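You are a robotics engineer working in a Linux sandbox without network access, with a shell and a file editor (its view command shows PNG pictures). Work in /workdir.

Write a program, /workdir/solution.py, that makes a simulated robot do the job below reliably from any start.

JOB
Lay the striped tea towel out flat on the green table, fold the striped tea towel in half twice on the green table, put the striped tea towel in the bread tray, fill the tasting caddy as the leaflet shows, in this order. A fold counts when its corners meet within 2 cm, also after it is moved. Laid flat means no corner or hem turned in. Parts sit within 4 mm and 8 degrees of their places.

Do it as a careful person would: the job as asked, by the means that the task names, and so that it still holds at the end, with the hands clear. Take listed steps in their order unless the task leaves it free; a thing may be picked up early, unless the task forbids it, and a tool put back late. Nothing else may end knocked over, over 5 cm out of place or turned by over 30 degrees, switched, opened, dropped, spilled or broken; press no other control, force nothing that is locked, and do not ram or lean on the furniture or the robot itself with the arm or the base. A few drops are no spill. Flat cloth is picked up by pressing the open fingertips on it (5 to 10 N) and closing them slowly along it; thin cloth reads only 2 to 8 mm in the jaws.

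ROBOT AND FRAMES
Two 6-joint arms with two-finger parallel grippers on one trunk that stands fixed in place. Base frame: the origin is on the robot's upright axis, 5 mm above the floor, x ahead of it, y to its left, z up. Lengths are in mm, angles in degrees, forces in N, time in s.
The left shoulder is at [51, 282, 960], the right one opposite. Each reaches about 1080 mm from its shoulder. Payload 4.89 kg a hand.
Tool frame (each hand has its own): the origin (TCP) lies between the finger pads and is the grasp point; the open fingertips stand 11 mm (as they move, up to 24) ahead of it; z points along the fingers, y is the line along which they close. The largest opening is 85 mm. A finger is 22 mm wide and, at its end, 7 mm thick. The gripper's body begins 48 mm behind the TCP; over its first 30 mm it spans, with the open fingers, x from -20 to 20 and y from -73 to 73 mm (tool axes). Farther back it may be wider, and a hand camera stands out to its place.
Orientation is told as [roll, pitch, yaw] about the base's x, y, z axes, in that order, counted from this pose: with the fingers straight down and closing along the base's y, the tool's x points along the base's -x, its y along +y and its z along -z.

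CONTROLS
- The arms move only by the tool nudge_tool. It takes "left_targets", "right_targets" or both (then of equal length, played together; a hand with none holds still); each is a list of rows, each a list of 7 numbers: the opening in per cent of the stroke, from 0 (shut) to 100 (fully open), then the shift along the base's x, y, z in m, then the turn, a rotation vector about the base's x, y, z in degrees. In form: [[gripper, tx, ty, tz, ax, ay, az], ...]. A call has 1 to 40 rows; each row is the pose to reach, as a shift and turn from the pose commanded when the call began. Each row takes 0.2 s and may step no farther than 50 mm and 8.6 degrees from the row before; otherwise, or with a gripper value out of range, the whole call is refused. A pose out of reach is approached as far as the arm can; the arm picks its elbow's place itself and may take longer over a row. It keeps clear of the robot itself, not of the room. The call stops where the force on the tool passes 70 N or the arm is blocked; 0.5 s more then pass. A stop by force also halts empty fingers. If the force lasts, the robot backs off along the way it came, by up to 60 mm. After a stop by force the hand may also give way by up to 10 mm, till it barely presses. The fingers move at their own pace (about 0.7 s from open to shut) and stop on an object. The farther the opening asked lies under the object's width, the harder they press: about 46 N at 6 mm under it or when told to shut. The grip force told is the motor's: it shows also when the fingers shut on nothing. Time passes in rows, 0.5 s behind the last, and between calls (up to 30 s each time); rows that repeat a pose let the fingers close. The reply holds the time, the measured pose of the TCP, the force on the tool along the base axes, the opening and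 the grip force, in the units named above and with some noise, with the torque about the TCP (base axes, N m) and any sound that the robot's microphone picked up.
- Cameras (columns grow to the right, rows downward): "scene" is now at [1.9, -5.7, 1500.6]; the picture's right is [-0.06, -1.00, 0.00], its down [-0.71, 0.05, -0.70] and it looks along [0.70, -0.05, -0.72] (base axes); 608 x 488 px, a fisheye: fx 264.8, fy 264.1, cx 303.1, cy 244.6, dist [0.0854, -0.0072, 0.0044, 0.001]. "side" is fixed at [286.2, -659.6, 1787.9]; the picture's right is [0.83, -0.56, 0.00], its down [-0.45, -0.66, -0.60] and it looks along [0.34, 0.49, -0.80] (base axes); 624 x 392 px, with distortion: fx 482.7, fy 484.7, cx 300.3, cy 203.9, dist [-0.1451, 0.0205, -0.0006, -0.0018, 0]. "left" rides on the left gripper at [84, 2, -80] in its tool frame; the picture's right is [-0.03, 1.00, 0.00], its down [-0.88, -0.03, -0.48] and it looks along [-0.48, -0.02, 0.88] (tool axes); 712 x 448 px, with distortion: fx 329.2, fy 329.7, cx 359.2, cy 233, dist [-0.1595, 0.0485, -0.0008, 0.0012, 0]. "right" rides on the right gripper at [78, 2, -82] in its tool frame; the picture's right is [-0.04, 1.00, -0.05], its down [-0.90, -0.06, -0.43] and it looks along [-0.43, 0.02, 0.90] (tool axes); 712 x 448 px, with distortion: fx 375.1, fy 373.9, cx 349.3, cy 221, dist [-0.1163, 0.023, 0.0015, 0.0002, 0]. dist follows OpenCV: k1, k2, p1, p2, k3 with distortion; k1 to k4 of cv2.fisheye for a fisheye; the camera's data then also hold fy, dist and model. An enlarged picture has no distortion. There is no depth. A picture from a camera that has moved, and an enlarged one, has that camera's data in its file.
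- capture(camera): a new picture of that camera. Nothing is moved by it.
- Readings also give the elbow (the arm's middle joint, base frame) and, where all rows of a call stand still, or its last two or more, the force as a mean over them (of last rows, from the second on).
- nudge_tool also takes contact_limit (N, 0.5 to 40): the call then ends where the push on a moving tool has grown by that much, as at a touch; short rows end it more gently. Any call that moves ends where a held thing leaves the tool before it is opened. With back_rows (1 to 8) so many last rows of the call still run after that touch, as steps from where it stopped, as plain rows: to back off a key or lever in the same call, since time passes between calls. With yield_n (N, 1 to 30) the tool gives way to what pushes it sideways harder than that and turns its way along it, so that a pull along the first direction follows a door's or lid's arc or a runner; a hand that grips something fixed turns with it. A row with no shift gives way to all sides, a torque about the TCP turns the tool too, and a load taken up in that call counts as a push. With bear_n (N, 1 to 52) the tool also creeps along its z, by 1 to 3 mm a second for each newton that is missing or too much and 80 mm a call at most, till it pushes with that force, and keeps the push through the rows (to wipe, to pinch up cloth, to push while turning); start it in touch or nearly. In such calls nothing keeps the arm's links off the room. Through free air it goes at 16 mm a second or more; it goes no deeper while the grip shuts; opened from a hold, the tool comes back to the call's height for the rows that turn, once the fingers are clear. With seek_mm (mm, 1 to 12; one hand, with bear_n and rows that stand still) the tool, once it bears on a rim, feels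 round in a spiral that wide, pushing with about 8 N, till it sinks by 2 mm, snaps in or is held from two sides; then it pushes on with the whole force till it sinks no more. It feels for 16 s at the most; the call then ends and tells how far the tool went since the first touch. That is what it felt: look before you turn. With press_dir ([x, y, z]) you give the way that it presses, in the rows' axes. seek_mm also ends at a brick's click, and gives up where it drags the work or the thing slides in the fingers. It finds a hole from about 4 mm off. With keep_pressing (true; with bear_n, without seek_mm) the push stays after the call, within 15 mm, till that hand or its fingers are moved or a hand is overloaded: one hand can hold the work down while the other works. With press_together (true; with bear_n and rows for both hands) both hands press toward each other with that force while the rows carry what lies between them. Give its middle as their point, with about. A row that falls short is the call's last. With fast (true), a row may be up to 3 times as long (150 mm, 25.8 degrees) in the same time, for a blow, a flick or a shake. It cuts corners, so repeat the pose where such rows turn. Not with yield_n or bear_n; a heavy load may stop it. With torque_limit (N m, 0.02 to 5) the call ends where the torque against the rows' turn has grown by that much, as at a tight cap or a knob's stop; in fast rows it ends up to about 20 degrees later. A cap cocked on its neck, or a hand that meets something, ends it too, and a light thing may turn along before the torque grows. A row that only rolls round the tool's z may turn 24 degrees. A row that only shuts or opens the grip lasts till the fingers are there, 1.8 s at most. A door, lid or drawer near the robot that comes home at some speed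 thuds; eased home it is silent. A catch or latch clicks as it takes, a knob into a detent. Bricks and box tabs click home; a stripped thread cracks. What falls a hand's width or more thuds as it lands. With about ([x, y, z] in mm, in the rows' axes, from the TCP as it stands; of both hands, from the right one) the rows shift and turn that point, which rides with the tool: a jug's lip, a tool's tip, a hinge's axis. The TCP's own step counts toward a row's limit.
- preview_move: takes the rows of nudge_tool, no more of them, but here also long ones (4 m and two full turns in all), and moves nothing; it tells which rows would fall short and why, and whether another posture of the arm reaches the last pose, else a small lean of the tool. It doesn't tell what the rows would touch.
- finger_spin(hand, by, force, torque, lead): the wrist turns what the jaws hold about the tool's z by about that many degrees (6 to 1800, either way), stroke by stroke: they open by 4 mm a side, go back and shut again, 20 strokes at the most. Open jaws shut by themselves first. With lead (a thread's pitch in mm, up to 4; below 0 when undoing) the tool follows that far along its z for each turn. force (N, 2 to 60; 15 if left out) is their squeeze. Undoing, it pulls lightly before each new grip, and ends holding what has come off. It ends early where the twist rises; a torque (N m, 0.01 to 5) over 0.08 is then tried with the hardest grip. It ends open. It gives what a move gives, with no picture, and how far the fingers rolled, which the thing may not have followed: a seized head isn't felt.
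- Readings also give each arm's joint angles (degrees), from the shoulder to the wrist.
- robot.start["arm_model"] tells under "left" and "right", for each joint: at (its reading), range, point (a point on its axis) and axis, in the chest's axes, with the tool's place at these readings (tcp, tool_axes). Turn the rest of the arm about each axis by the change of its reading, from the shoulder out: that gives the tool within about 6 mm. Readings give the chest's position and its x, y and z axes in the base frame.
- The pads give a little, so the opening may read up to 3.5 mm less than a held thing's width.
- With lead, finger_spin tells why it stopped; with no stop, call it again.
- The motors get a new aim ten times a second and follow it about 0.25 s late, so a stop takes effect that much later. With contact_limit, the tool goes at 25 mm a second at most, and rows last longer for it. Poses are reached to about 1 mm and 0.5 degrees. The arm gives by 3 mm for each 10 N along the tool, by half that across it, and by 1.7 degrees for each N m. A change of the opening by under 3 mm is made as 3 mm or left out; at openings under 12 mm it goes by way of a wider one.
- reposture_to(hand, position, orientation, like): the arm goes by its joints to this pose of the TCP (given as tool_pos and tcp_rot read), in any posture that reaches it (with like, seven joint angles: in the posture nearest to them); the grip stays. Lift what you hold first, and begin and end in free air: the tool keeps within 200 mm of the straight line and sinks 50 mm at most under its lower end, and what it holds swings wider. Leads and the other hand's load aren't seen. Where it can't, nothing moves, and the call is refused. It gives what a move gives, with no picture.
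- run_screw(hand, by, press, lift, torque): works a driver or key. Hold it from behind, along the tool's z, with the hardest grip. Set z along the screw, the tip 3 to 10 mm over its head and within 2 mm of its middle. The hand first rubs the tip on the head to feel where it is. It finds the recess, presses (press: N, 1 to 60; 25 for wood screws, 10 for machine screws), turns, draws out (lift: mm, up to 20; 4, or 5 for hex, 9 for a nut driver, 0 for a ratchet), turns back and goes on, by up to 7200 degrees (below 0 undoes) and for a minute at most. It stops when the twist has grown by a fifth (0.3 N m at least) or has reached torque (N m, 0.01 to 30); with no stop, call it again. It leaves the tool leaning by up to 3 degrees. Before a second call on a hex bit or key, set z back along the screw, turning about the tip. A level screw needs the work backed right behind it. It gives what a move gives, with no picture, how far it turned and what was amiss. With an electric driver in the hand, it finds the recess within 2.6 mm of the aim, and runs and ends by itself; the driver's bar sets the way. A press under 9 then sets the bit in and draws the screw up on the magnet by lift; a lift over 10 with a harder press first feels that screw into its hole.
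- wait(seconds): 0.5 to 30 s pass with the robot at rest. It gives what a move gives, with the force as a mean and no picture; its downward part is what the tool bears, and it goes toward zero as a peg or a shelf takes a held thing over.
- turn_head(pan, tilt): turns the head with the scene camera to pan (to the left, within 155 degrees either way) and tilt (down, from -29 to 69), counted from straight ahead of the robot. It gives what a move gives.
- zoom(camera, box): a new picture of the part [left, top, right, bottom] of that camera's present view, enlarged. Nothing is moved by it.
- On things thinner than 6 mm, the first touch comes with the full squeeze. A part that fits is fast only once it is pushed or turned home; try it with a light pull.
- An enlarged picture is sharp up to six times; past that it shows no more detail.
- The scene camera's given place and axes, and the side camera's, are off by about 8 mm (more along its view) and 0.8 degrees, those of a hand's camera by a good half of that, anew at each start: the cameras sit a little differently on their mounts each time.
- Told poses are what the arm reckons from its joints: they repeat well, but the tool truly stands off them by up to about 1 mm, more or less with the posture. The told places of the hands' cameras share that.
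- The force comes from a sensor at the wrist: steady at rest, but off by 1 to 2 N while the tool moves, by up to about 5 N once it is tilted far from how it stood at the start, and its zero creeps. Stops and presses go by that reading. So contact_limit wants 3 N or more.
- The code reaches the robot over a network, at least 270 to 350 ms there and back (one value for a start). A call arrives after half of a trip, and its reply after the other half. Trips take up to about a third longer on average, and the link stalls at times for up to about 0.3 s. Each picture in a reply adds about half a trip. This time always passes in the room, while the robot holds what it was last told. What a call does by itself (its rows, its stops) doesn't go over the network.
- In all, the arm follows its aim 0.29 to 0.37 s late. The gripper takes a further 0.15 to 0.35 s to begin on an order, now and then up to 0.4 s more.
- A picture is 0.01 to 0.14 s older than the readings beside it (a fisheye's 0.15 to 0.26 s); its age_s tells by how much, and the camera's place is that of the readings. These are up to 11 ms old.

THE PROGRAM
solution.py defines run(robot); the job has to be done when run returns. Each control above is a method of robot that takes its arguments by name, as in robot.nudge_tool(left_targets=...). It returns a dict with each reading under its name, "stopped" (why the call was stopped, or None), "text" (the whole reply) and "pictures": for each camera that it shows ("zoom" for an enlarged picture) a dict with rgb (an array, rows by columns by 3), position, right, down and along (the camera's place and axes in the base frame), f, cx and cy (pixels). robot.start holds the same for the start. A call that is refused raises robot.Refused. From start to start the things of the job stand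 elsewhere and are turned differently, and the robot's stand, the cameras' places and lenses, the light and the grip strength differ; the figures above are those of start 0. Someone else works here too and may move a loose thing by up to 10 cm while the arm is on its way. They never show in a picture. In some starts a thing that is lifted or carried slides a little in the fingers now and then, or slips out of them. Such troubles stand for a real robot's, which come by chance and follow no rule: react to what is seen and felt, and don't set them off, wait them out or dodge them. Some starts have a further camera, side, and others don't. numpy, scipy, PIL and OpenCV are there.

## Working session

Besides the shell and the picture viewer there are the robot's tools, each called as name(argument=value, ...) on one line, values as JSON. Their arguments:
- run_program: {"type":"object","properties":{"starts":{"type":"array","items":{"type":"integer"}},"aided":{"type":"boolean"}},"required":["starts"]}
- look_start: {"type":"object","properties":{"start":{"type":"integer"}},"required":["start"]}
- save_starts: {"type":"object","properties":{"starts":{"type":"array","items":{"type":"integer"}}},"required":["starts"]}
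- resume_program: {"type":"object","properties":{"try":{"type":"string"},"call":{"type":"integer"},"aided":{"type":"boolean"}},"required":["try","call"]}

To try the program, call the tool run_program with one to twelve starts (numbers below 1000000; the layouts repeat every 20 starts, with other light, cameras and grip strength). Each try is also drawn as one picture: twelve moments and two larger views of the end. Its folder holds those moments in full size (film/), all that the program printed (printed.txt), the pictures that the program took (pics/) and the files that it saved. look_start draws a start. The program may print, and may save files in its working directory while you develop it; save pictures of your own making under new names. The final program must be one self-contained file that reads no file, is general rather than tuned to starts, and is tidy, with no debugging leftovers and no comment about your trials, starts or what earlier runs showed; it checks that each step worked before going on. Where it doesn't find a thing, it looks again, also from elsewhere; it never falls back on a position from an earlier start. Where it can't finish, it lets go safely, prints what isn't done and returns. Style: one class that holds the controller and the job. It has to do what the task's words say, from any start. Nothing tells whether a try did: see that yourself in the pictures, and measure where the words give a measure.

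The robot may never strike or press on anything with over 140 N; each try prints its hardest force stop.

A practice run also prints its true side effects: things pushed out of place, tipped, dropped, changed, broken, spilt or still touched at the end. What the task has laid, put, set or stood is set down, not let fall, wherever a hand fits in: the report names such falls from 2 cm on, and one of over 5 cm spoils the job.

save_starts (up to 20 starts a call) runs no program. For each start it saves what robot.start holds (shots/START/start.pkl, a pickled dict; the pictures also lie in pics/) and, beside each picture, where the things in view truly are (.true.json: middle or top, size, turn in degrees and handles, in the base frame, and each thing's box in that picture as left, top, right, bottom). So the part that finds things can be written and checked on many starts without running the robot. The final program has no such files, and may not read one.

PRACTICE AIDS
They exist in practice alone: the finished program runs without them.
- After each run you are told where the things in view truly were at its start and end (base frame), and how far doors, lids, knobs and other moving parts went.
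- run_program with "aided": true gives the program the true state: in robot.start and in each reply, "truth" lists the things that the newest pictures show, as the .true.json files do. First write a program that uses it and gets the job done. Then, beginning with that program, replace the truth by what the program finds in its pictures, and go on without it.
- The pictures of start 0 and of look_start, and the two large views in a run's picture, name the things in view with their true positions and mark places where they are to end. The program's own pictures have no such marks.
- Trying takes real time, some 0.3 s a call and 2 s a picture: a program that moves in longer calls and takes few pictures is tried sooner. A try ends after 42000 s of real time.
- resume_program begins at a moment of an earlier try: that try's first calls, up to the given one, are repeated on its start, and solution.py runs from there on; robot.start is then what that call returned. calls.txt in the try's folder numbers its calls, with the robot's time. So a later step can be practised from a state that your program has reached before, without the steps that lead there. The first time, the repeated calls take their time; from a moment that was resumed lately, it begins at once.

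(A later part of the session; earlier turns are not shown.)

View /workdir/v/a.png

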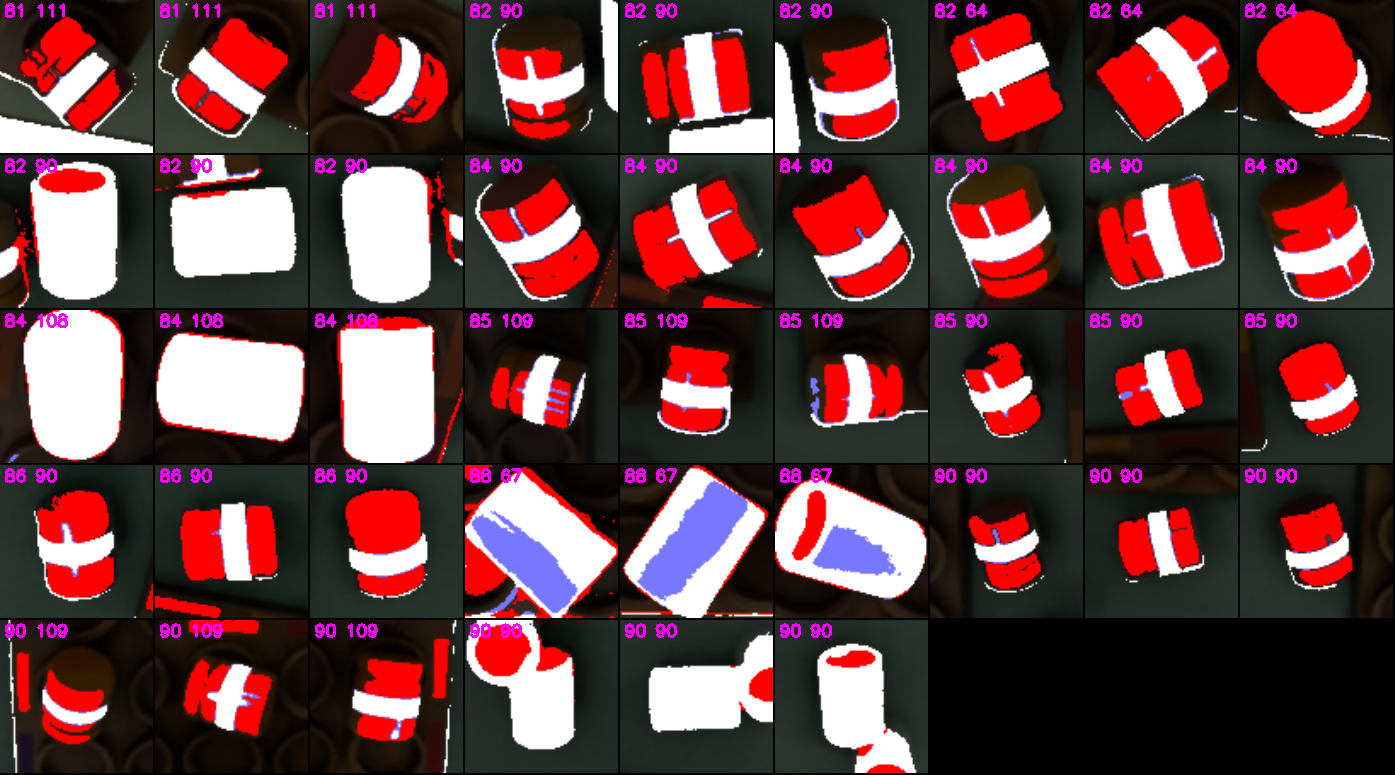

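```bash
cd /workdir && ls && wc -l src/*.py && cat dev.py && cat dj.py && cat exp.py
```

```text
__pycache__
cal5.pkl
core.py
dev.py
dj.py
drop.py
e.py
exp.py
f0.py
f1.py
f2.py
fake.py
fimg.py
folds.py
lib0.py
lint.py
m.py
mont.py
pics
runs
s.sh
shots
solution.py
src
src_039
src_042
src_050
src_051
src_055
src_058
src_059
src_old
start0
story.py
t1.py
t10.py
t11.py
t12.py
t13.py
t14.py
t15.py
t16.py
t17.py
t18.py
t19.py
t2.py
t20.py
t21.py
t22.py
t23.py
t24.py
t25.py
t26.py
t27.py
t28.py
t29.py
t3.py
t30.py
t31.py
t32.py
t33.py
t34.py
t35.py
t36.py
t37.py
t38.py
t39.py
t4.py
t40.py
t41.py
t5.py
t6.py
t7.py
t8.py
t9.py
v
var
   156 src/a_head.py
    57 src/b_calib.py
   199 src/c_things.py
   117 src/d_towel.py
   198 src/m_motion.py
   236 src/n_survey.py
   122 src/p_parts.py
   207 src/q_cloth.py
   394 src/r_towel.py
   291 src/s_fold.py
     4 src/z_run.py
  1981 total
"""development helpers: recorder, loader"""
import pickle,glob,json,time,os,sys,cv2,numpy as np
def load_core():
    ns={}
    for f in sorted(glob.glob('/workdir/src/*.py')): pass
    src=''.join(open(f).read() for f in sorted(glob.glob('/workdir/src/*.py')))
    open('/workdir/core.py','w').write(src)
class Rec:
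    def __init__(s,robot):
        s._r=robot; s.start=dict(robot.start); s.Refused=robot.Refused; s.n=0; s.t0=time.time()
        if 'arm_model' not in s.start: s.start['arm_model']=pickle.load(open('/workdir/shots/0/start.pkl','rb'))['arm_model']
        s.truth=s.start.get('truth'); s.f=open('log.txt','a'); s.npic=0
        if 'left_tool_pos' not in s.start: s.start.update(robot.wait(seconds=0.5)); s.n+=1
        if not all(h in s.start.get('pictures',{}) for h in ('left','right')):
            s.start['pictures']={h:robot.capture(camera=h)['pictures'][h] for h in ('left','right')}; s.n+=2
    def log(s,*a):
        with np.printoptions(precision=1,suppress=True,linewidth=200): print(*a,file=s.f,flush=True)
    def thing(s,name): return [t for t in s.truth if name in t['name']]
    def __getattr__(s,name):
        def call(**kw):
            t=time.time(); r=getattr(s._r,name)(**kw); s.n+=1
            if r.get('truth'): s.truth=r['truth']
            m=f"#{s.n} {name} t={r.get('clock')} real={time.time()-s.t0:.0f}"
            if name=='nudge_tool':
                for h in ('left','right'):
                    if h+'_targets' in kw: m+=f" {h[0].upper()}[{len(kw[h+'_targets'])}] {r[h+'_tool_pos']} {[round(x) for x in r[h+'_tcp_rot']]} F{r[h+'_wrist_force']} g{r[h+'_finger_gap']}"
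                m+=' '+str({k:v for k,v in kw.items() if 'targets' not in k} or '')
                if r['stopped']: m+=' STOP '+r['stopped'][:90]
                extra=[l for l in r['text'].split('\n') if not l.startswith(('left_','right_','clock','chest','head','left joints','right joints')) and l.strip() and l not in (r['stopped'] or '')]
                if extra and not r['stopped']: m+=' TXT '+' | '.join(extra)[:200]
            elif name in('capture','zoom'):
                m+=f" {kw['camera']} pic{s.npic}"; s.npic+=1
                if r.get('truth') and s.thing('towel'): T=s.thing('towel')[0]; m+=f" TRUE {np.array(T['own_corners']).astype(int).tolist()} open {T['lies_open']} top {T['top_z']}"
            s.log(m)
            with open('replies.pkl','ab') as f: pickle.dump((name,kw,{**r,'pictures':{c:{**p,'rgb':cv2.imencode('.png',p['rgb'],[cv2.IMWRITE_PNG_COMPRESSION,1])[1]} for c,p in r.get('pictures',{}).items()}}),f)
            return r
        return call
def pics(run):
    out=[]
    for f in sorted(glob.glob(run+'/pics/*.png'),key=lambda f:int(os.path.basename(f).split('_')[0])):
        if os.path.basename(f).startswith('000'): continue
        out.append(f)
    return out
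def pic(f):
    p=json.load(open(f[:-4]+'.json')); p['rgb']=cv2.imread(f)[...,::-1].copy(); return p
def replies(run):
    out=[]
    with open(run+'/replies.pkl','rb') as f:
        while True:
            try: out.append(pickle.load(f))
            except EOFError: return out
def sheet(name,ims,cols,rgb=True):
    H=max(i.shape[0] for i in ims); W=max(i.shape[1] for i in ims)
    ims=[np.dstack([i]*3) if i.ndim==2 else i for i in ims]
    ims=[np.pad(i,((0,H-i.shape[0]+2),(0,W-i.shape[1]+2),(0,0))) for i in ims]
    ims+=[ims[0]*0]*(-len(ims)%cols)
    im=np.vstack([np.hstack(ims[i:i+cols]) for i in range(0,len(ims),cols)]).astype(np.uint8)
    cv2.imwrite(name,im[...,::-1] if rgb else im)
def label(im,t,p=(4,16)):
    im=np.ascontiguousarray(im); cv2.putText(im,str(t),p,0,.55,(255,0,255),2); return im
def offline(cls=None):
    import core,types
    st=pickle.load(open('/workdir/shots/0/start.pkl','rb'))
    return (cls or core.TeaTable)(types.SimpleNamespace(start=st,log=lambda *a:None))
def sub(f,a,b,n=1):
    p=glob.glob(f'/workdir/src/{f}*.py')[0]; s=open(p).read(); assert s.count(a)>=1 and (n==0 or s.count(a)==n),(f,a,s.count(a)); open(p,'w').write(s.replace(a,b)); load_core()
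def redef(f,code):
    """replace (or append) the functions given in code in src file f"""
    import re
    p=glob.glob(f'/workdir/src/{f}*.py')[0]; s=open(p).read()
    ind=re.search(r'^( *)def ',code,re.M).group(1)
    for part in re.split(rf'^(?={ind}def )',code,flags=re.M):
        if not part.strip(): continue
        name=re.match(r' *def (\w+)',part).group(1); part=part.rstrip('\n')+'\n'
        m=re.search(rf'^{ind}def {name}\(.*\n(?:\n*{ind}    .*\n)*',s,re.M)
        s=s[:m.start()]+part+s[m.end():] if m else s+('\n' if ind else '\n\n')+part
    open(p,'w').write(s); load_core()
def undef(f,*names):
    import re
    p=glob.glob(f'/workdir/src/{f}*.py')[0]; s=open(p).read()
    for name in names:
        m=re.search(rf'(?<=\n)\n+^( {{0,4}})def {name}\(.*\n(?:\n*\1    .*\n)*',s,re.M); s=s[:m.start()]+s[m.end():]
    open(p,'w').write(s); load_core()

def decode(r): return {**r,'pictures':{c:{**p,'rgb':cv2.imdecode(p['rgb'],1)} for c,p in r['pictures'].items()}}
def save(j,name):
    pickle.dump({**{k:v for k,v in j.__dict__.items() if k!='robot' and not callable(v)},'ncall':j.robot.n},open(f'state_{name}.pkl','wb')); j.robot.log('STATE',name,'call',j.robot.n)
def restore(j,run,name,live=True):
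    d=pickle.load(open(f'/workdir/runs/{run}/state_{name}.pkl','rb'))
    if live: j.robot.n+=d['ncall']
    j.__dict__.update(d); return j
def startno(): return int(os.getcwd().split('start')[-1].split('_')[0])
def trace(cls,*names):
    for n in names:
        def w(self,*a,_f=getattr(cls,n),_n=n,**k):
            t=time.process_time(); r=_f(self,*a,**k); self.robot.log('>>',_n,str(short(a))[:420],'=',short(r),f'cpu {time.process_time()-t:.1f}'); return r
        setattr(cls,n,w)
def short(x):
    if isinstance(x,dict): return {k:short(v) for k,v in x.items() if k not in('rgb',)} if 'rgb' not in x else 'view'
    if isinstance(x,(list,tuple)): return [short(v) for v in x]
    if isinstance(x,np.ndarray): return np.round(x.astype(float),1).tolist() if x.size<9 else 'arr'
    if isinstance(x,(float,np.floating)): return round(float(x),2)
    if isinstance(x,(np.bool_,np.integer)): return x.item()
    return x
if __name__=='__main__': load_core()
"""dev subclass with logging"""
from core import *
from dev import *
def towel_img(j,t,C=None):
    P=grid(t['low'],t['low']+659.5); S=[sample(v,at(P,j.floor+NAP)) for v in t['views']]
    w=np.array([s[1]+1e-3 for s in S])[...,None]; im=((np.array([s[0] for s in S])*w).sum(0)/w.sum(0)).astype(np.uint8)
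    im=np.ascontiguousarray(im)
    for p in (outline(t['mask']).astype(int)[::3] if t['mask'].any() else []): im[p[1],p[0]]=(255,255,0)
    for c in t['tips']:
        if c['likeness']>.25:
            q=(c['point']-t['low']).astype(int); cv2.line(im,tuple(q),tuple((q+30*heading(c['short'])).astype(int)),(255,0,255),1)
            cv2.putText(im,f"{c['likeness']*100:.0f}",tuple((q+-22*heading(c['inward'])+[-14,5]).astype(int)),0,.45,(0,0,0),1)
    if C is not None:
        for k,p in enumerate(C):
            q=(p[:2]-t['low']).astype(int); cv2.circle(im,tuple(q),3,(0,0,255),-1); cv2.putText(im,str(k),tuple(q+4),0,.45,(0,0,255),1)
    return im[110:550,50:560]
class J(TeaTable):
    nsee=0; ndbg=0; film=('taut',)
    def C(s): return np.array(s.robot.thing('towel')[0]['own_corners']) if s.robot.truth and s.robot.thing('towel') else None
    def read_towel(s,*a,**k):
        t=super().read_towel(*a,**k); s.nsee+=1
        kind='top' if len(a[0])>1 else 'one' if a[0][0]['origin'][2]>s.floor+330 else 'close'
        cv2.imwrite(f'see{s.nsee:02d}_{kind}.png',towel_img(s,t,s.C())[...,::-1])
        pickle.dump(({'views':t['views']},s.C()),open(f'see{s.nsee:02d}.pkl','wb')); save(s,f'see{s.nsee:02d}')
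        s.robot.log('TC',kind,tc(s) if s.C() is not None else None,s.C() is not None and [s.robot.thing('towel')[0][k] for k in('lies_open','top_z')])
        return t
    limit=4500
    def see_towel(s,*a):
        if time.time()-s.robot.t0>s.limit and s.done==0: raise Trouble('dev time limit')
        return super().see_towel(*a)
    def debug(s,name,*a):
        s.robot.log('DBG',name,short(a))
        if name not in s.film: return
        s.nsee+=1
        if not hasattr(s,'sv'): s.sv=make_view(s.robot.capture(camera='scene')['pictures']['scene']); s.sv['rgb']=s.sv['rgb'][:1,:1]
        m=np.mean([s.pose(h)[0] for h in s.holders() or HANDS],0)
        p=project(s.sv,at(m,(m[2]+s.floor)/2)); b=(np.r_[p-75,p+75]).astype(int).tolist()
        cv2.imwrite(f'see{s.nsee:02d}_{name}.png',s.robot.zoom(camera='scene',box=b)['pictures']['zoom']['rgb'][...,::-1])
        if s.C() is not None: s.robot.log('TC',name,tc(s))
trace(TeaTable,'spot_part','carry_part','survey','pinch','take_tip','fetch_corner','trail','unfurl','lay_out','take_overhang','shift_tray','see_things','is_spread','put_in_tray','fill_caddy','slide','rub','sweep','square','halve')

def resume(robot,run,name,call,cls=None):
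    r=Rec(robot); j=(cls or J)(r); keep={k:getattr(j,k) for k in('state','aim','opening')}
    restore(j,run,name,False); j.__dict__.update(keep); r.n+=call; j.nsee=0
    j.opening={h:0.0 if j.gap(h)<10 else j.gap(h) for h in HANDS}
    return r,j

def variant():
    for k in range(20):
        try: os.mkdir(f'/workdir/var/{k}'); print('variant',k); return k
        except FileExistsError: pass
def tc(j):
    C=j.C(); return np.c_[j.on_table(C),C[:,2]-j.floor].round().astype(int).tolist()

def whole(robot):
    r=Rec(robot); j=J(r)
    try: j.work()
    finally: r.log('END done',j.done); save(j,'end')
from dj import *
def tools(j):
    way=heading(j.ahead)
    def H(h,d,z,span,lean=0,yaw=None): return np.array([*j.spot(d,j.bed+SIDE[h]*span/2),z,j.hold(h)[3] if yaw is None else j.ahead+yaw*SIDE[h],*lean*way])
    def go(*S,**o): return j.lead({h:[H(h,*s) for s in S] for h in HANDS},**o)
    return go
def snap(j,name,hands=HANDS):
    for h in hands:
        j.nsee+=1; cv2.imwrite(f'see{j.nsee:02d}_{name}{h[0]}.png',j.robot.capture(camera=h)['pictures'][h]['rgb'][100:,130:580,::-1])
    if j.C() is not None: j.robot.log('TC',name,tc(j))
def fold(j,starts,ends,inset=8.,side=30.,tilt=45.,beyond=0.,drop=10.,pics=True):
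    ways=[unit(e-s) for s,e in zip(starts,ends)]
    holds=take(j,starts,ways,inset,side)
    tracks={}
    for (hand,hold),end,other,way in zip(holds.items(),ends,ends[::-1],ways):
        goal=np.array([*end+(beyond-inset)*way+side*unit(other-end),drop,hold[3],*-tilt*way])
        narrow=np.r_[10*unit(other-end),0,0,0,0]
        rise=dist(goal[:2],hold[:2])*np.eye(6)[2]
        tracks[hand]=[hold+share*(goal-hold)+height*rise+narrow*(share<1) for share,height in ((0.06,0.08),(0.5,0.47),(0.92,0.08),(1,0))]
    j.lead({h:tracks[h][:2] for h in HANDS},speed=90); j.debug('up')
    j.lead({h:tracks[h][2:] for h in HANDS},speed=90,settle=1); j.debug('down')
    if pics: snap(j,'down',['left'])
    j.let_go(HANDS)
    return True

def take(j,starts,ways,inset,side,turnby=0):
    spots=[(s+inset*w+side*unit(o-s),bearing(w)+turnby) for s,o,w in zip(starts,starts[::-1],ways)]
    holds=j.plan_pinch(spots,strict=3); j.robot.log('HOLDS',short(holds))
    j.hover(holds); j.pinch(holds); j.robot.log('NOTE gaps',[j.gap(h) for h in holds])
    for h,w in zip(holds,ways):
        if not j.has_cloth(h):
            holds[h][:2]+=6*w; j.pinch({h:holds[h]}); j.robot.log('NOTE again',h,j.gap(h))
    assert len(j.holders())==2
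    return holds
def jaws(j,name,h):
    p,R=j.pose(h); j.nsee+=1
    if not hasattr(j,'jawpx'): j.jawpx={}
    if h not in j.jawpx: j.jawpx[h]=project(j.look(h),p+20*R[:,2])
    c=j.jawpx[h]; b=np.r_[c-[130,120],c+[130,100]].astype(int).tolist()
    cv2.imwrite(f'see{j.nsee:02d}_{name}{h[0]}.png',j.robot.zoom(camera=h,box=b)['pictures']['zoom']['rgb'][::-1,::-1,::-1])
    j.robot.log('TC',name,h,j.gap(h),j.state[h+'_gripper_force'],tc(j) if j.C() is not None else None)
def call_of(run,name): return pickle.load(open(f'/workdir/runs/{run}/state_{name}.pkl','rb'))['ncall']
def scoop(j,tips,d=28.,op=40.,strict=3,hands=HANDS):
    """tips: [(point, inward bearing)]"""
    spots=[(p+(d-op/2)*heading(b),b+90) for p,b in tips]
    if len(tips)==2: spots=[(s,y if heading(y)@(o[0]-s)>0 else y+180) for (s,y),o in zip(spots,spots[::-1])]
    holds=j.plan_pinch(spots,hands,strict=strict); j.robot.log('HOLDS',short(holds))
    j.hover(holds)
    j.move({h:[j.waypoint(holds[h]+[0,0,z,0,0,0],op) for z in (50,14)] for h in holds},speed=120)
    rows={h:[(*j.aim[h],op)]*6+[(j.aim[h][0]+at(heading(b),0)*op/2*s,j.aim[h][1],op*(1-o)) for s,o in ((0,.2),(.2,.4),(.4,.6),(.6,1),(.85,1),(1,1),(1,1))] for h,(p,b) in zip(holds,tips)}
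    j.play(rows,bear_n=7,press_dir=[0,0,-1]); j.robot.log('NOTE gaps',[j.gap(h) for h in holds],[short(j.hold(h)) for h in holds])
    return {h:j.hold(h) for h in holds}
def release(j,outs,op=22.,sweep=38.):
    j.move({h:[(None,None,op)] for h in outs},settle=1)
    j.lead({h:[j.hold(h)+[*sweep*o,6,0,0,0],j.hold(h)+[*(sweep+5)*o,80,0,0,0]] for h,o in outs.items()},speed=70)
def fold2(j,starts,ends,alpha=45.,d=28.,tilt=20.,drop=8.,beyond=0.,side=18.):
    ways=[unit(e-s) for s,e in zip(starts,ends)]; hems=[unit(o-s) for s,o in zip(starts,starts[::-1])]
    c,s_=heading(alpha); off=side*(1-alpha/45)
    holds=scoop(j,[(s+off*u,bearing(c*w+s_*u)) for s,w,u in zip(starts,ways,hems)],d)
    j.robot.capture(camera='left'); j.robot.log('TC scooped',tc(j))
    assert len(j.holders())==2
    tracks={}; outs={}
    for (hand,hold),end,other,w,u in zip(holds.items(),ends,ends[::-1],ways,hems):
        u2=unit(other-end); outs[hand]=c*w-s_*u2
        yaw=hold[3]+wrap(bearing(outs[hand])-bearing(c*w+s_*u))
        goal=np.array([*end+beyond*w+off*u2-(d-4)*outs[hand],drop,yaw,*-tilt*w])
        narrow=np.r_[4*u2,0,0,0,0]; rise=dist(goal[:2],hold[:2])*np.eye(6)[2]
        tracks[hand]=[hold+share*(goal-hold)+height*rise+narrow*(share<1) for share,height in ((0.06,0.08),(0.5,0.48),(0.92,0.08),(1,0))]
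    j.lead({h:tracks[h][:2] for h in HANDS},speed=90); j.debug('up')
    j.lead({h:tracks[h][2:] for h in HANDS},speed=90,settle=1)
    for h in HANDS: jaws(j,'down',h)
    release(j,outs)
def shift_tray(j,v):
    mid,ang,l,w=j.tray; u=unit(v); q=placed(u,0.,-ang); t=1/np.max(abs(q)/(np.array([l,w])/2))
    R=attitude(j.ahead)
    j.swing('left',j.fingertips(mid+(t-55)*u,16,R,0.0))
    j.move({'left':[j.fingertips(mid+(t-24)*u+v,16,R,0.0)]},speed=50,settle=2); j.robot.log('NOTE tray',j.force('left'))
    j.move({'left':[j.fingertips(mid+(t-34)*u+v,130,R,0.0)]})
    j.tray=(mid+v,ang,l,w)
def halve(j,a,b,hang,depth,inset=22.):
    u=unit(b-a); spots=[(a+inset*u,bearing(u)),(b-inset*u,bearing(-u))]; span=dist(a,b)-2*inset
    holds=j.plan_pinch(spots,strict=3); j.robot.log('HOLDS',short(holds))
    j.hover(holds); j.pinch(holds); j.robot.log('NOTE gaps',[j.gap(h) for h in holds])
    for k in range(2):
      for h,w in zip(holds,(u,-u)):
        if not j.has_cloth(h):
            jaws(j,'miss',h); holds[h][:2]+=4*w; j.pinch({h:holds[h]}); j.robot.log('NOTE again',h,j.gap(h))
    assert len(j.holders())==2
    for h in HANDS: jaws(j,'pinch',h)
    span=dist(*(holds[h][:2] for h in HANDS))
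    mid=(a+b)/2; line=bearing(holds['left'][:2]-holds['right'][:2]); spin=wrap(j.ahead+90-line)
    def H(h,m,z,s): return np.array([*m+SIDE[h]*span/2*heading(line+s*spin),z,holds[h][3]+s*spin,0,0])
    def go(*S,**o): j.lead({h:[H(h,*s) for s in S] for h in HANDS},**o)
    go((mid,hang+50,0),speed=80,settle=1); j.debug('up')
    out=j.spot(-45,j.bed)
    go(*[(mid+s*(out-mid),hang+50,s) for s in (.25,.5,.75,1)],(out,70,1),speed=110,settle=2)
    go((j.spot(40,j.bed),45,1),(j.spot(depth-30,j.bed),25,1),(j.spot(depth,j.bed),6,1),speed=90,settle=1); j.debug('laid')
    j.let_go(HANDS,26.)
def poise(j,places,z=12):
    """shut fingers over places"""
    j.move({h:[(None,None,0.0)] for h in places})
    H={h:np.array([*p,z,j.hold(h)[3],0,0]) for h,p in places.items()}
    j.lead({h:[raised(j.hold(h),max(0,60-j.hold(h)[2])),raised(H[h],50),H[h]] for h in H},speed=180)
def rub(j,shifts,N=5,n=4,**o):
    j.play({h:[(j.aim[h][0]+at(v,0)*s,j.aim[h][1],0.0) for s in [0]*6+list(np.linspace(0,1,n+1))+[1]] for h,v in shifts.items()},bear_n=N,press_dir=[0,0,-1],**o)
def lift(j,hands=HANDS): j.move({h:[(j.aim[h][0]+50*UP,None,None)] for h in hands},speed=120)
def measure(j,depth=210):
    t=j.see_towel(depth); Q=j.corners_of(t); cr=Q[0]+Q[3]-Q[1]-Q[2]; w=Q[2]+Q[3]-Q[0]-Q[1]
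    j.robot.log('NOTE quad',j.on_table(Q).round().tolist(),'L,W',round(np.hypot(*w)/2),round(np.hypot(*cr)/2),'shear',round(wrap(bearing(w)+90-bearing(cr),180),1))
    return t,Q
def closeup(j,h,p,yaw,name,height=170,back=15,off=45,size=55):
    j.swing(h,j.vantage(h,p,yaw,height,back,off),settle=1)
    v=j.look(h,at(p+size*ring(8),j.floor+5)); j.nsee+=1
    cv2.imwrite(f'see{j.nsee:02d}_{name}.png',v['rgb'][::-1,::-1,::-1]); j.robot.log('TC',name,tc(j)); return v
def scoop2(j,tips,d=30.,op=46.,hands=HANDS,N=8):
    spots=[(p+(d-op/2)*heading(b),b+90) for p,b in tips]
    if len(tips)==2: spots=[(s,y if heading(y)@(o[0]-s)>0 else y+180) for (s,y),o in zip(spots,spots[::-1])]
    holds=j.plan_pinch(spots,hands,strict=3); j.robot.log('HOLDS',short(holds))
    j.hover(holds)
    j.move({h:[j.waypoint(holds[h]+[0,0,z,0,0,0],op) for z in (50,18)] for h in holds},speed=120)
    rows={h:[(*j.aim[h],op)]*7+[(j.aim[h][0]+at(heading(b),0)*(op-6)/2*s,j.aim[h][1],op*(1-o)) for s,o in ((.17,.15),(.35,.3),(.52,.45),(.7,.6),(1,1),(1,1),(1,1))] for h,(p,b) in zip(holds,tips)}
    j.play(rows,bear_n=N,press_dir=[0,0,-1]); j.debug('scooped')
    return {h:j.hold(h) for h in holds}
def sweep(j,Q,k,lift=7.0,far=82,hold=0):
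    c=Q[k]; hand='left' if k in(0,3) else 'right'; hem=unit(Q[k^1]-c); side=unit(Q[3-k]-c); way=-unit(hem+side)
    places={hand:c-70*way,OTHER[hand]:c+190*hem+70*side}
    j.move({hand:[(None,None,0.0)],OTHER[hand]:[(None,None,24.0)]})
    H={h:np.array([*p,13,j.hold(h)[3],0,0]) for h,p in places.items()}
    j.lead({h:[raised(H[h],50),H[h]] for h in H},speed=180)
    j.move({h:[(None,None,None)] for h in HANDS},settle=7,bear_n=9,press_dir=[0,0,-1])
    H={h:j.hold(h) for h in HANDS}; j.robot.log('NOTE',short(H))
    j.lead({hand:[raised(H[hand],lift),H[hand]+[*far*way,lift,0,0,0]],OTHER[hand]:[raised(H[OTHER[hand]],-2.5)]*2},speed=40,settle=1)
    if hold:
        j.move({hand:[(None,None,None)]},settle=6,bear_n=15,press_dir=[0,0,-1],keep_pressing=True); j.robot.wait(seconds=hold); j.robot.capture(camera=hand); j.robot.log('TC pressed',tc(j))
    j.move({h:[(j.aim[h][0]+40*UP,None,None),(j.aim[h][0]+60*UP,None,14.)] for h in HANDS},speed=120)
```

```bash
cd /workdir && cat src/a_head.py src/c_things.py
```

```text
"""Lay a tea towel flat, fold it twice, put it in the bread tray and fill the tasting caddy.

Lengths are in mm and angles in degrees, in the base frame, unless a name says otherwise.
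"""
import functools
import itertools

import cv2
import numpy as np
from scipy import ndimage, optimize
from scipy.spatial.transform import Rotation

STEPS = ("lay the towel flat", "fold it twice", "put it in the bread tray", "fill the tasting caddy")
HANDS = ("left", "right")
SIDE = {"left": 1.0, "right": -1.0}
OTHER = {"left": "right", "right": "left"}
UP = np.array([0.0, 0.0, 1.0])
FINGERS_DOWN = np.diag([-1.0, 1.0, -1.0])
CELL = 2.5
LEVELS = np.array([6.0, 26.0, 36.0, 56.0, 90.0, 130.0, 175.0, 240.0, 330.0])


class Trouble(Exception):
    """A step of the job could not be done."""


# ---------------------------------------------------------------- geometry

def unit(v):
    v = np.asarray(v, float)
    return v / max(np.linalg.norm(v), 1e-9)


def dist(a, b):
    return float(np.linalg.norm(np.asarray(a, float) - b))


def heading(angle):
    return np.array([np.cos(np.radians(angle)), np.sin(np.radians(angle))])


def bearing(v):
    return float(np.degrees(np.arctan2(v[1], v[0])))


def across(v):
    return np.array([-v[1], v[0]])


def wrap(angle, period=360.0):
    return (angle + period / 2) % period - period / 2


def at(xy, z):
    """Points of the plane, put at a height."""
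    xy = np.asarray(xy, float)[..., :2]
    return np.concatenate([xy, np.broadcast_to(z, xy.shape[:-1])[..., None]], axis=-1)


def turn(rotvec):
    return Rotation.from_rotvec(rotvec, degrees=True).as_matrix()


def turn_between(a, b):
    return Rotation.from_matrix(b @ a.T).as_rotvec(degrees=True)


def attitude(yaw=0.0, lean=0.0, toward=0.0):
    """Tool axes: fingers down and turned by yaw, then leant so that they point toward a bearing."""
    return turn(-lean * at(across(heading(toward)), 0.0)) @ turn(yaw * UP) @ FINGERS_DOWN


def raised(hold, height):
    """A hold (see TeaTable.hold) that is so much higher."""
    return hold + height * np.eye(6)[2]


def tip_reach(opening):
    """How far the fingertips stand ahead of the TCP."""
    return float(np.interp(opening, [0, 35, 55, 70, 85], [24.0, 23.5, 20.5, 16.5, 11.0]))


@functools.lru_cache(64)
def finger_balls(opening):
    """Both fingers as balls (x, y, z, radius) in the tool frame."""
    half, tip = opening / 2, tip_reach(opening)
    shape = [(6, half + 4, tip - 5, 5.5), (5, half + 6, tip - 18, 7), (4, half + 9, tip - 32, 10),
             (0, half + 18, tip - 50, 18), (0, 38 + 0.18 * opening, -60, 22)]
    return np.unique([(a * x, b * y, z, r) for x, y, z, r in shape for a in (1, -1) for b in (1, -1)], axis=0)


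# ---------------------------------------------------------------- cameras

def project(view, points):
    """Pixels of base-frame points; points that the lens cannot see land far outside the picture."""
    q = (np.asarray(points, float) - view["origin"]) @ view["axes"].T
    depth = np.maximum(q[..., 2], 1e-6)
    x, y = q[..., 0] / depth, q[..., 1] / depth
    r2 = np.minimum(x * x + y * y, 1e4)
    k = view["dist"]
    if view["fisheye"]:
        r = np.sqrt(r2) + 1e-12
        t = np.arctan(r)
        gain = t * np.polyval([k[3], k[2], k[1], k[0], 1.0], t * t) / r
        u, v = x * gain, y * gain
    else:
        gain = np.polyval([k[4], k[1], k[0], 1.0], r2)
        u = x * gain + 2 * k[2] * x * y + k[3] * (r2 + 2 * x * x)
        v = y * gain + k[2] * (r2 + 2 * y * y) + 2 * k[3] * x * y
    pixels = np.stack([u, v], axis=-1) * view["focal"] + view["centre"]
    return np.where((r2 > (30.0 if view["fisheye"] else 3.0))[..., None], -1e4, pixels)


def rays(view, pixels):
    """Unit directions, in the base frame, of pixels."""
    pixels = np.asarray(pixels, float).reshape(-1, 1, 2)
    lens = np.diag([*view["focal"], 1.0])
    lens[:2, 2] = view["centre"]
    if view["fisheye"]:
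        flat = cv2.fisheye.undistortPoints(pixels, lens, view["dist"])
    else:
        flat = cv2.undistortPointsIter(pixels, lens, view["dist"], None, None, (cv2.TERM_CRITERIA_COUNT, 30, 0))
    directions = at(flat[:, 0], 1.0) @ view["axes"]
    return directions / np.linalg.norm(directions, axis=1, keepdims=True)


def make_view(picture, error=np.zeros(6)):
    """A picture with its camera model; error is the mount's shift and turn in the camera's axes."""
    axes = np.array([picture["right"], picture["down"], picture["along"]], float)
    return {"rgb": np.asarray(picture["rgb"], np.uint8),
            "origin": np.asarray(picture["position"], float) + error[:3] @ axes,
            "axes": turn(error[3:]) @ axes,
            "focal": np.array([picture["f"], picture.get("fy", picture["f"])], float),
            "centre": np.array([picture["cx"], picture["cy"]], float),
            "dist": np.asarray(picture.get("dist", np.zeros(5)), float),
            "fisheye": picture.get("model") == "fisheye"}


def sample(view, points, image=None):
    """What the picture shows at a 2-D array of base-frame points, and which of them it covers."""
    image = view["rgb"] if image is None else image
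    pixels = project(view, points).astype(np.float32)
    seen = np.all((pixels >= 0) & (pixels <= np.array(image.shape[1::-1]) - 1), axis=-1)
    if "hidden" in view:
        seen &= cv2.remap(view["hidden"], pixels, None, cv2.INTER_NEAREST) == 0
    return cv2.remap(image, pixels, None, cv2.INTER_LINEAR), seen


def grid(low, high, step=1.0):
    """Plane points of a map whose columns run along x and whose rows run along y."""
    return np.stack(np.meshgrid(np.arange(low[0], high[0], step), np.arange(low[1], high[1], step)), axis=-1)


def ball_gap(a, b):
    """The least distance between two sets of balls (x, y, z, radius)."""
    return float((np.linalg.norm(a[:, None, :3] - b[:, :3], axis=-1) - a[:, None, 3] - b[:, 3]).min())


# ---------------------------------------------------------------- things on the table

JARS = ("red", "orange", "purple")
PART_RADIUS, POT_BORE = 17.4, 14.3
PART_HEIGHT = {"pot": 47.9, "red": 42.4, "orange": 42.4, "purple": 42.4}
TRAY_HEIGHT, TRAY_FLOOR = 30.0, 5.0
SOCKET_PITCH, SOCKET_RADIUS, SOCKET_HEIGHT, SOCKET_FLOOR = 55.6, 24.5, 21.9, 11.0
CADDY_CLARITY = 0.6
LABELS = np.array([(column * SOCKET_PITCH, -58.5) for column in (-1, 0, 1)])
SOCKETS = SOCKET_PITCH * np.array([(column, row) for row in (0.5, -0.5) for column in (-1, 0, 1)])


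def disc(radius):
    return cv2.getStructuringElement(cv2.MORPH_ELLIPSE, (2 * int(radius) + 1,) * 2)


def grow(mask, radius):
    return cv2.dilate(mask.astype(np.uint8), disc(radius)) > 0


def shrink(mask, radius):
    return cv2.erode(mask.astype(np.uint8), disc(radius)) > 0


def blobs(mask, least=1):
    """The connected parts of a mask, largest first."""
    labels, _ = ndimage.label(mask)
    sizes = np.bincount(labels.ravel())[1:]
    return [labels == k + 1 for k in np.argsort(-sizes) if sizes[k] >= least]


def outline(mask):
    contours, _ = cv2.findContours(mask.astype(np.uint8), cv2.RETR_EXTERNAL, cv2.CHAIN_APPROX_NONE)
    return max(contours, key=len)[:, 0].astype(np.float32)


def ring(count):
    return heading(np.arange(count) * 360.0 / count).T


def placed(points, middle, angle):
    """Points of a thing's own frame in the base frame."""
    return np.asarray(points, float) @ np.array([heading(angle), heading(angle + 90)]) + middle


def shades(rgb):
    """Log lightness (of green), redness and blueness; a limit on the saturation makes cameras more alike."""
    rgb = np.asarray(rgb, np.float32)
    log = np.log(np.maximum(rgb, 0.2 * rgb.max(axis=-1, keepdims=True)) + 8)
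    return np.stack([log[..., 1], log[..., 0] - log[..., 1], log[..., 2] - log[..., 1]], axis=-1)


def table_shade(rgb):
    """The shade of the table among some pixels: the least red one that is common."""
    shade = shades(rgb).reshape(-1, 3)
    shade = shade[abs(shade[:, 1] - np.percentile(shade[:, 1], 15)) <= 0.07]
    return np.median(shade, axis=0)


def is_table(tint):
    """Which pixels show the table top, lit or in shadow; a tint is a shade less the table's."""
    return (tint[..., 1] < 0.1) & (tint[..., 2] < 0.15) & (tint[..., 0] > -1.5)


def part_colours(tint):
    """For each kind of part, where a tint is that of its top; the caddy's wood is darker in red than the lids."""
    angle, strength = hue(tint)
    glow = tint[..., 0] + tint[..., 1]
    return {"pot": (strength < 0.2) & (tint[..., 1] > 0.08),
            "purple": (strength >= 0.2) & (angle > 41) & (angle < 110),
            "red": (angle > -30) & (angle < 41) & ((strength > 1.1) | (strength > 0.5) & (glow > 0.05)),
            "orange": (strength >= 0.2) & (angle > -100) & (angle <= -30) & (glow > np.where(strength > 1.25, 0.1, 0.27))}


def find_parts(view, floor, low, high, scale=1.0):
    """Jars and pots by their round tops, as (kind, place, clarity)."""
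    height = floor + 45 * scale
    image, seen = sample(view, at(grid(low, high), height))
    log = cv2.GaussianBlur(np.log(image.astype(np.float32) + 20), (0, 0), 0.7)
    slope_y, slope_x = np.gradient(log, axis=(0, 1))
    radii = PART_RADIUS * scale * np.array([0.84, 0.92, 1.0, 1.08])
    votes = np.zeros((len(radii), *seen.shape), np.float32)
    for x, y in ring(24)[:12].astype(np.float32):
        radial, sideways = (abs(slope_x * a + slope_y * b).max(axis=-1) for a, b in ((x, y), (-y, x)))
        edge = cv2.dilate(np.clip((radial - 2 * sideways) / 0.03, 0, 1), disc(1))
        for vote, radius in zip(votes, radii):
            for sign in (1, -1):
                vote += np.roll(edge, (round(sign * radius * y), round(sign * radius * x)), (0, 1)) / 24
    votes = cv2.GaussianBlur(votes.max(axis=0), (0, 0), 0.8) * shrink(seen, 20)
    tint = shades(image) - view["table"]
    parts = []
    for row, column in np.argwhere((votes > 0.7) & (votes == cv2.dilate(votes, np.ones((25, 25))))):
        spots = np.array([column, row]) + np.arange(1, 20 * scale)[:, None, None] * ring(24)
        patch = cv2.remap(tint, spots.astype(np.float32), None, cv2.INTER_LINEAR)
        middle = np.median(patch[:14], axis=(0, 1))
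        kind = next((kind for kind, shows in part_colours(middle).items() if shows), None)
        even = np.mean(abs(patch[:14, :, 1:] - middle[1:]).max(axis=-1) < (0.15 if kind == "pot" else 0.45))
        hollow = np.mean(patch[13:, :, 0].max(axis=0) > patch[10:14, :, 0].min(axis=0) + 0.12)
        if kind and even > 0.85 and (kind != "pot" or hollow > 0.7 and patch[13:, :, 0].max(axis=0).min() > -0.3):
            place = on_plane(view, project(view, at(low + np.array([column, row]), height)),
                             floor + PART_HEIGHT[kind] * scale)[0]
            parts.append((kind, place, float(votes[row, column])))
    return parts


def fit_circles(view, circles, start, steps):
    """Fit parameters so that circles follow edges; circles(p) gives middles, radius, height and the edge's sign."""
    image = cv2.GaussianBlur(np.log(view["rgb"].astype(np.float32) + 20), (0, 0), 1.0)
    spokes = ring(48)

    def weakness(p, width):
        middles, radius, height, sign = circles(p)
        (inner, seen), (outer, also) = (sample(view, at(middles[:, None] + (radius + d) * spokes, height), image)
                                        for d in (-width, width))
        step = sign * (inner - outer).mean(axis=-1) if sign else abs(inner - outer).max(axis=-1)
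        return -np.mean(np.arcsinh(step / 0.15) * seen * also)

    best = np.array(start, float)
    for width in (2.5, 1.2, 0.6):
        simplex = np.vstack([best, best + np.diag(steps) * width])
        best = optimize.minimize(weakness, best, (width,), "Nelder-Mead",
                                 options={"initial_simplex": simplex, "xatol": 0.02, "fatol": 1e-3}).x
    return best, -weakness(best, 1.2)


def hue(tint):
    """Hue angle (red near 0, blue above, yellow below) and strength of colour."""
    red, blue = tint[..., 1] - 0.22, tint[..., 2] - 0.05
    return np.degrees(np.arctan2(blue, red)), np.hypot(red, blue)


def is_wood(tint):
    """Warm colours of any kind: wood is told from stripes and lids by its breadth."""
    angle, strength = hue(tint)
    return (strength > 0.17) & (tint[..., 1] > 0.25) & (angle < 75) & (angle > -100)


def is_red(tint):
    angle, strength = hue(tint)
    return (strength > 0.4) & (angle > -55) & (angle < 45)


def find_caddies(view, floor, low, high):
    """Middle, direction of the rows and scale of whatever looks like the caddy's sockets, the clearest first."""
    image, seen = sample(view, at(grid(low, high, 2), floor + 12))
    tint = shades(image) - view["table"]
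    wood = ndimage.binary_fill_holes(shrink(grow(is_wood(tint) & seen, 1), 1))
    fits = []
    for piece in blobs(grow(shrink(wood, 15), 15), 2500):
        middle, sides, angle = cv2.minAreaRect(outline(piece) * 2)
        angle, scale = angle + 90 * (sides[1] > sides[0]), max(sides) / 174
        covered = max(128 * scale - min(sides), 6) * heading(angle + 90)
        if max(sides) < 225:
            fits.append(max((fit_caddy(view, floor, [*(low + middle + share * covered), angle, scale])
                             for share in (0, 0.5, -0.5)), key=lambda fit: fit[1]))
    return [fit for fit, clarity in sorted(fits, key=lambda f: -f[1]) if clarity > CADDY_CLARITY]


def centre_part(view, part, floor, scale):
    """The exact place of a part, from the rim of its top; None if that does not show near its place."""
    radius, sign = (POT_BORE, -1) if part["kind"] == "pot" else (PART_RADIUS, 0)
    height = floor + part["foot"] + PART_HEIGHT[part["kind"]] * scale
    for start in part["place"] + np.vstack([(0, 0), 3.5 * ring(4)]):
        place, clarity = fit_circles(view, lambda p: (p[None], radius * scale, height, sign), start, [1.0, 1.0])
        if clarity > 1.4 and dist(place, part["place"]) < 8:
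            return place
    return None


def find_tray(view, floor, low, high):
    """Middle, direction of the long side, length and width of the tray, or None."""
    image, seen = sample(view, at(grid(low, high, 2), floor + TRAY_HEIGHT))
    for piece in blobs(grow(shrink(is_wood(shades(image) - view["table"]) & seen, 12), 12), 8000):
        middle, sides, angle = cv2.minAreaRect(outline(piece) * 2)
        whole = seen[grow(piece, 2) & ~piece].mean() > 0.85 and 4 * piece.sum() > 0.7 * np.prod(sides)
        if whole and 150 < min(sides) < 260 and 215 < max(sides) < 330:
            return low + middle, wrap(angle + 90 * (sides[1] > sides[0]), 180), max(sides), min(sides)
    return None


def fit_caddy(view, floor, start):
    """Fit the rims of the caddy's sockets to a view, beginning with a guess; tell the fit and its clarity."""
    return fit_circles(view, lambda p: (placed(SOCKETS * p[3], p[:2], p[2]), SOCKET_RADIUS * p[3],
                                        floor + SOCKET_HEIGHT * p[3], 1), start, [1.5, 1.5, 1, 0.01])


def read_labels(view, floor, caddy):
    """The caddy, turned so that its second row is the labelled one, and the kind of part for each socket."""
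    def label_shades(fit):
        spots = LABELS[:, None] + grid((-12, -1.5), (13, 2), 1.5).reshape(-1, 2)
        image, _ = sample(view, at(placed(spots * fit[3], fit[:2], fit[2]), floor + SOCKET_FLOOR * fit[3]))
        return np.median(shades(image), axis=1)

    caddy = max((caddy, caddy + [0, 0, 180, 0]), key=lambda fit: label_shades(fit).std(axis=0).prod())
    light, red, blue = label_shades(caddy).T
    order = max(itertools.permutations(JARS), key=lambda o: light[o.index("orange")] + (blue - red)[o.index("purple")])
    return caddy, ["pot"] * 3 + list(order)
```

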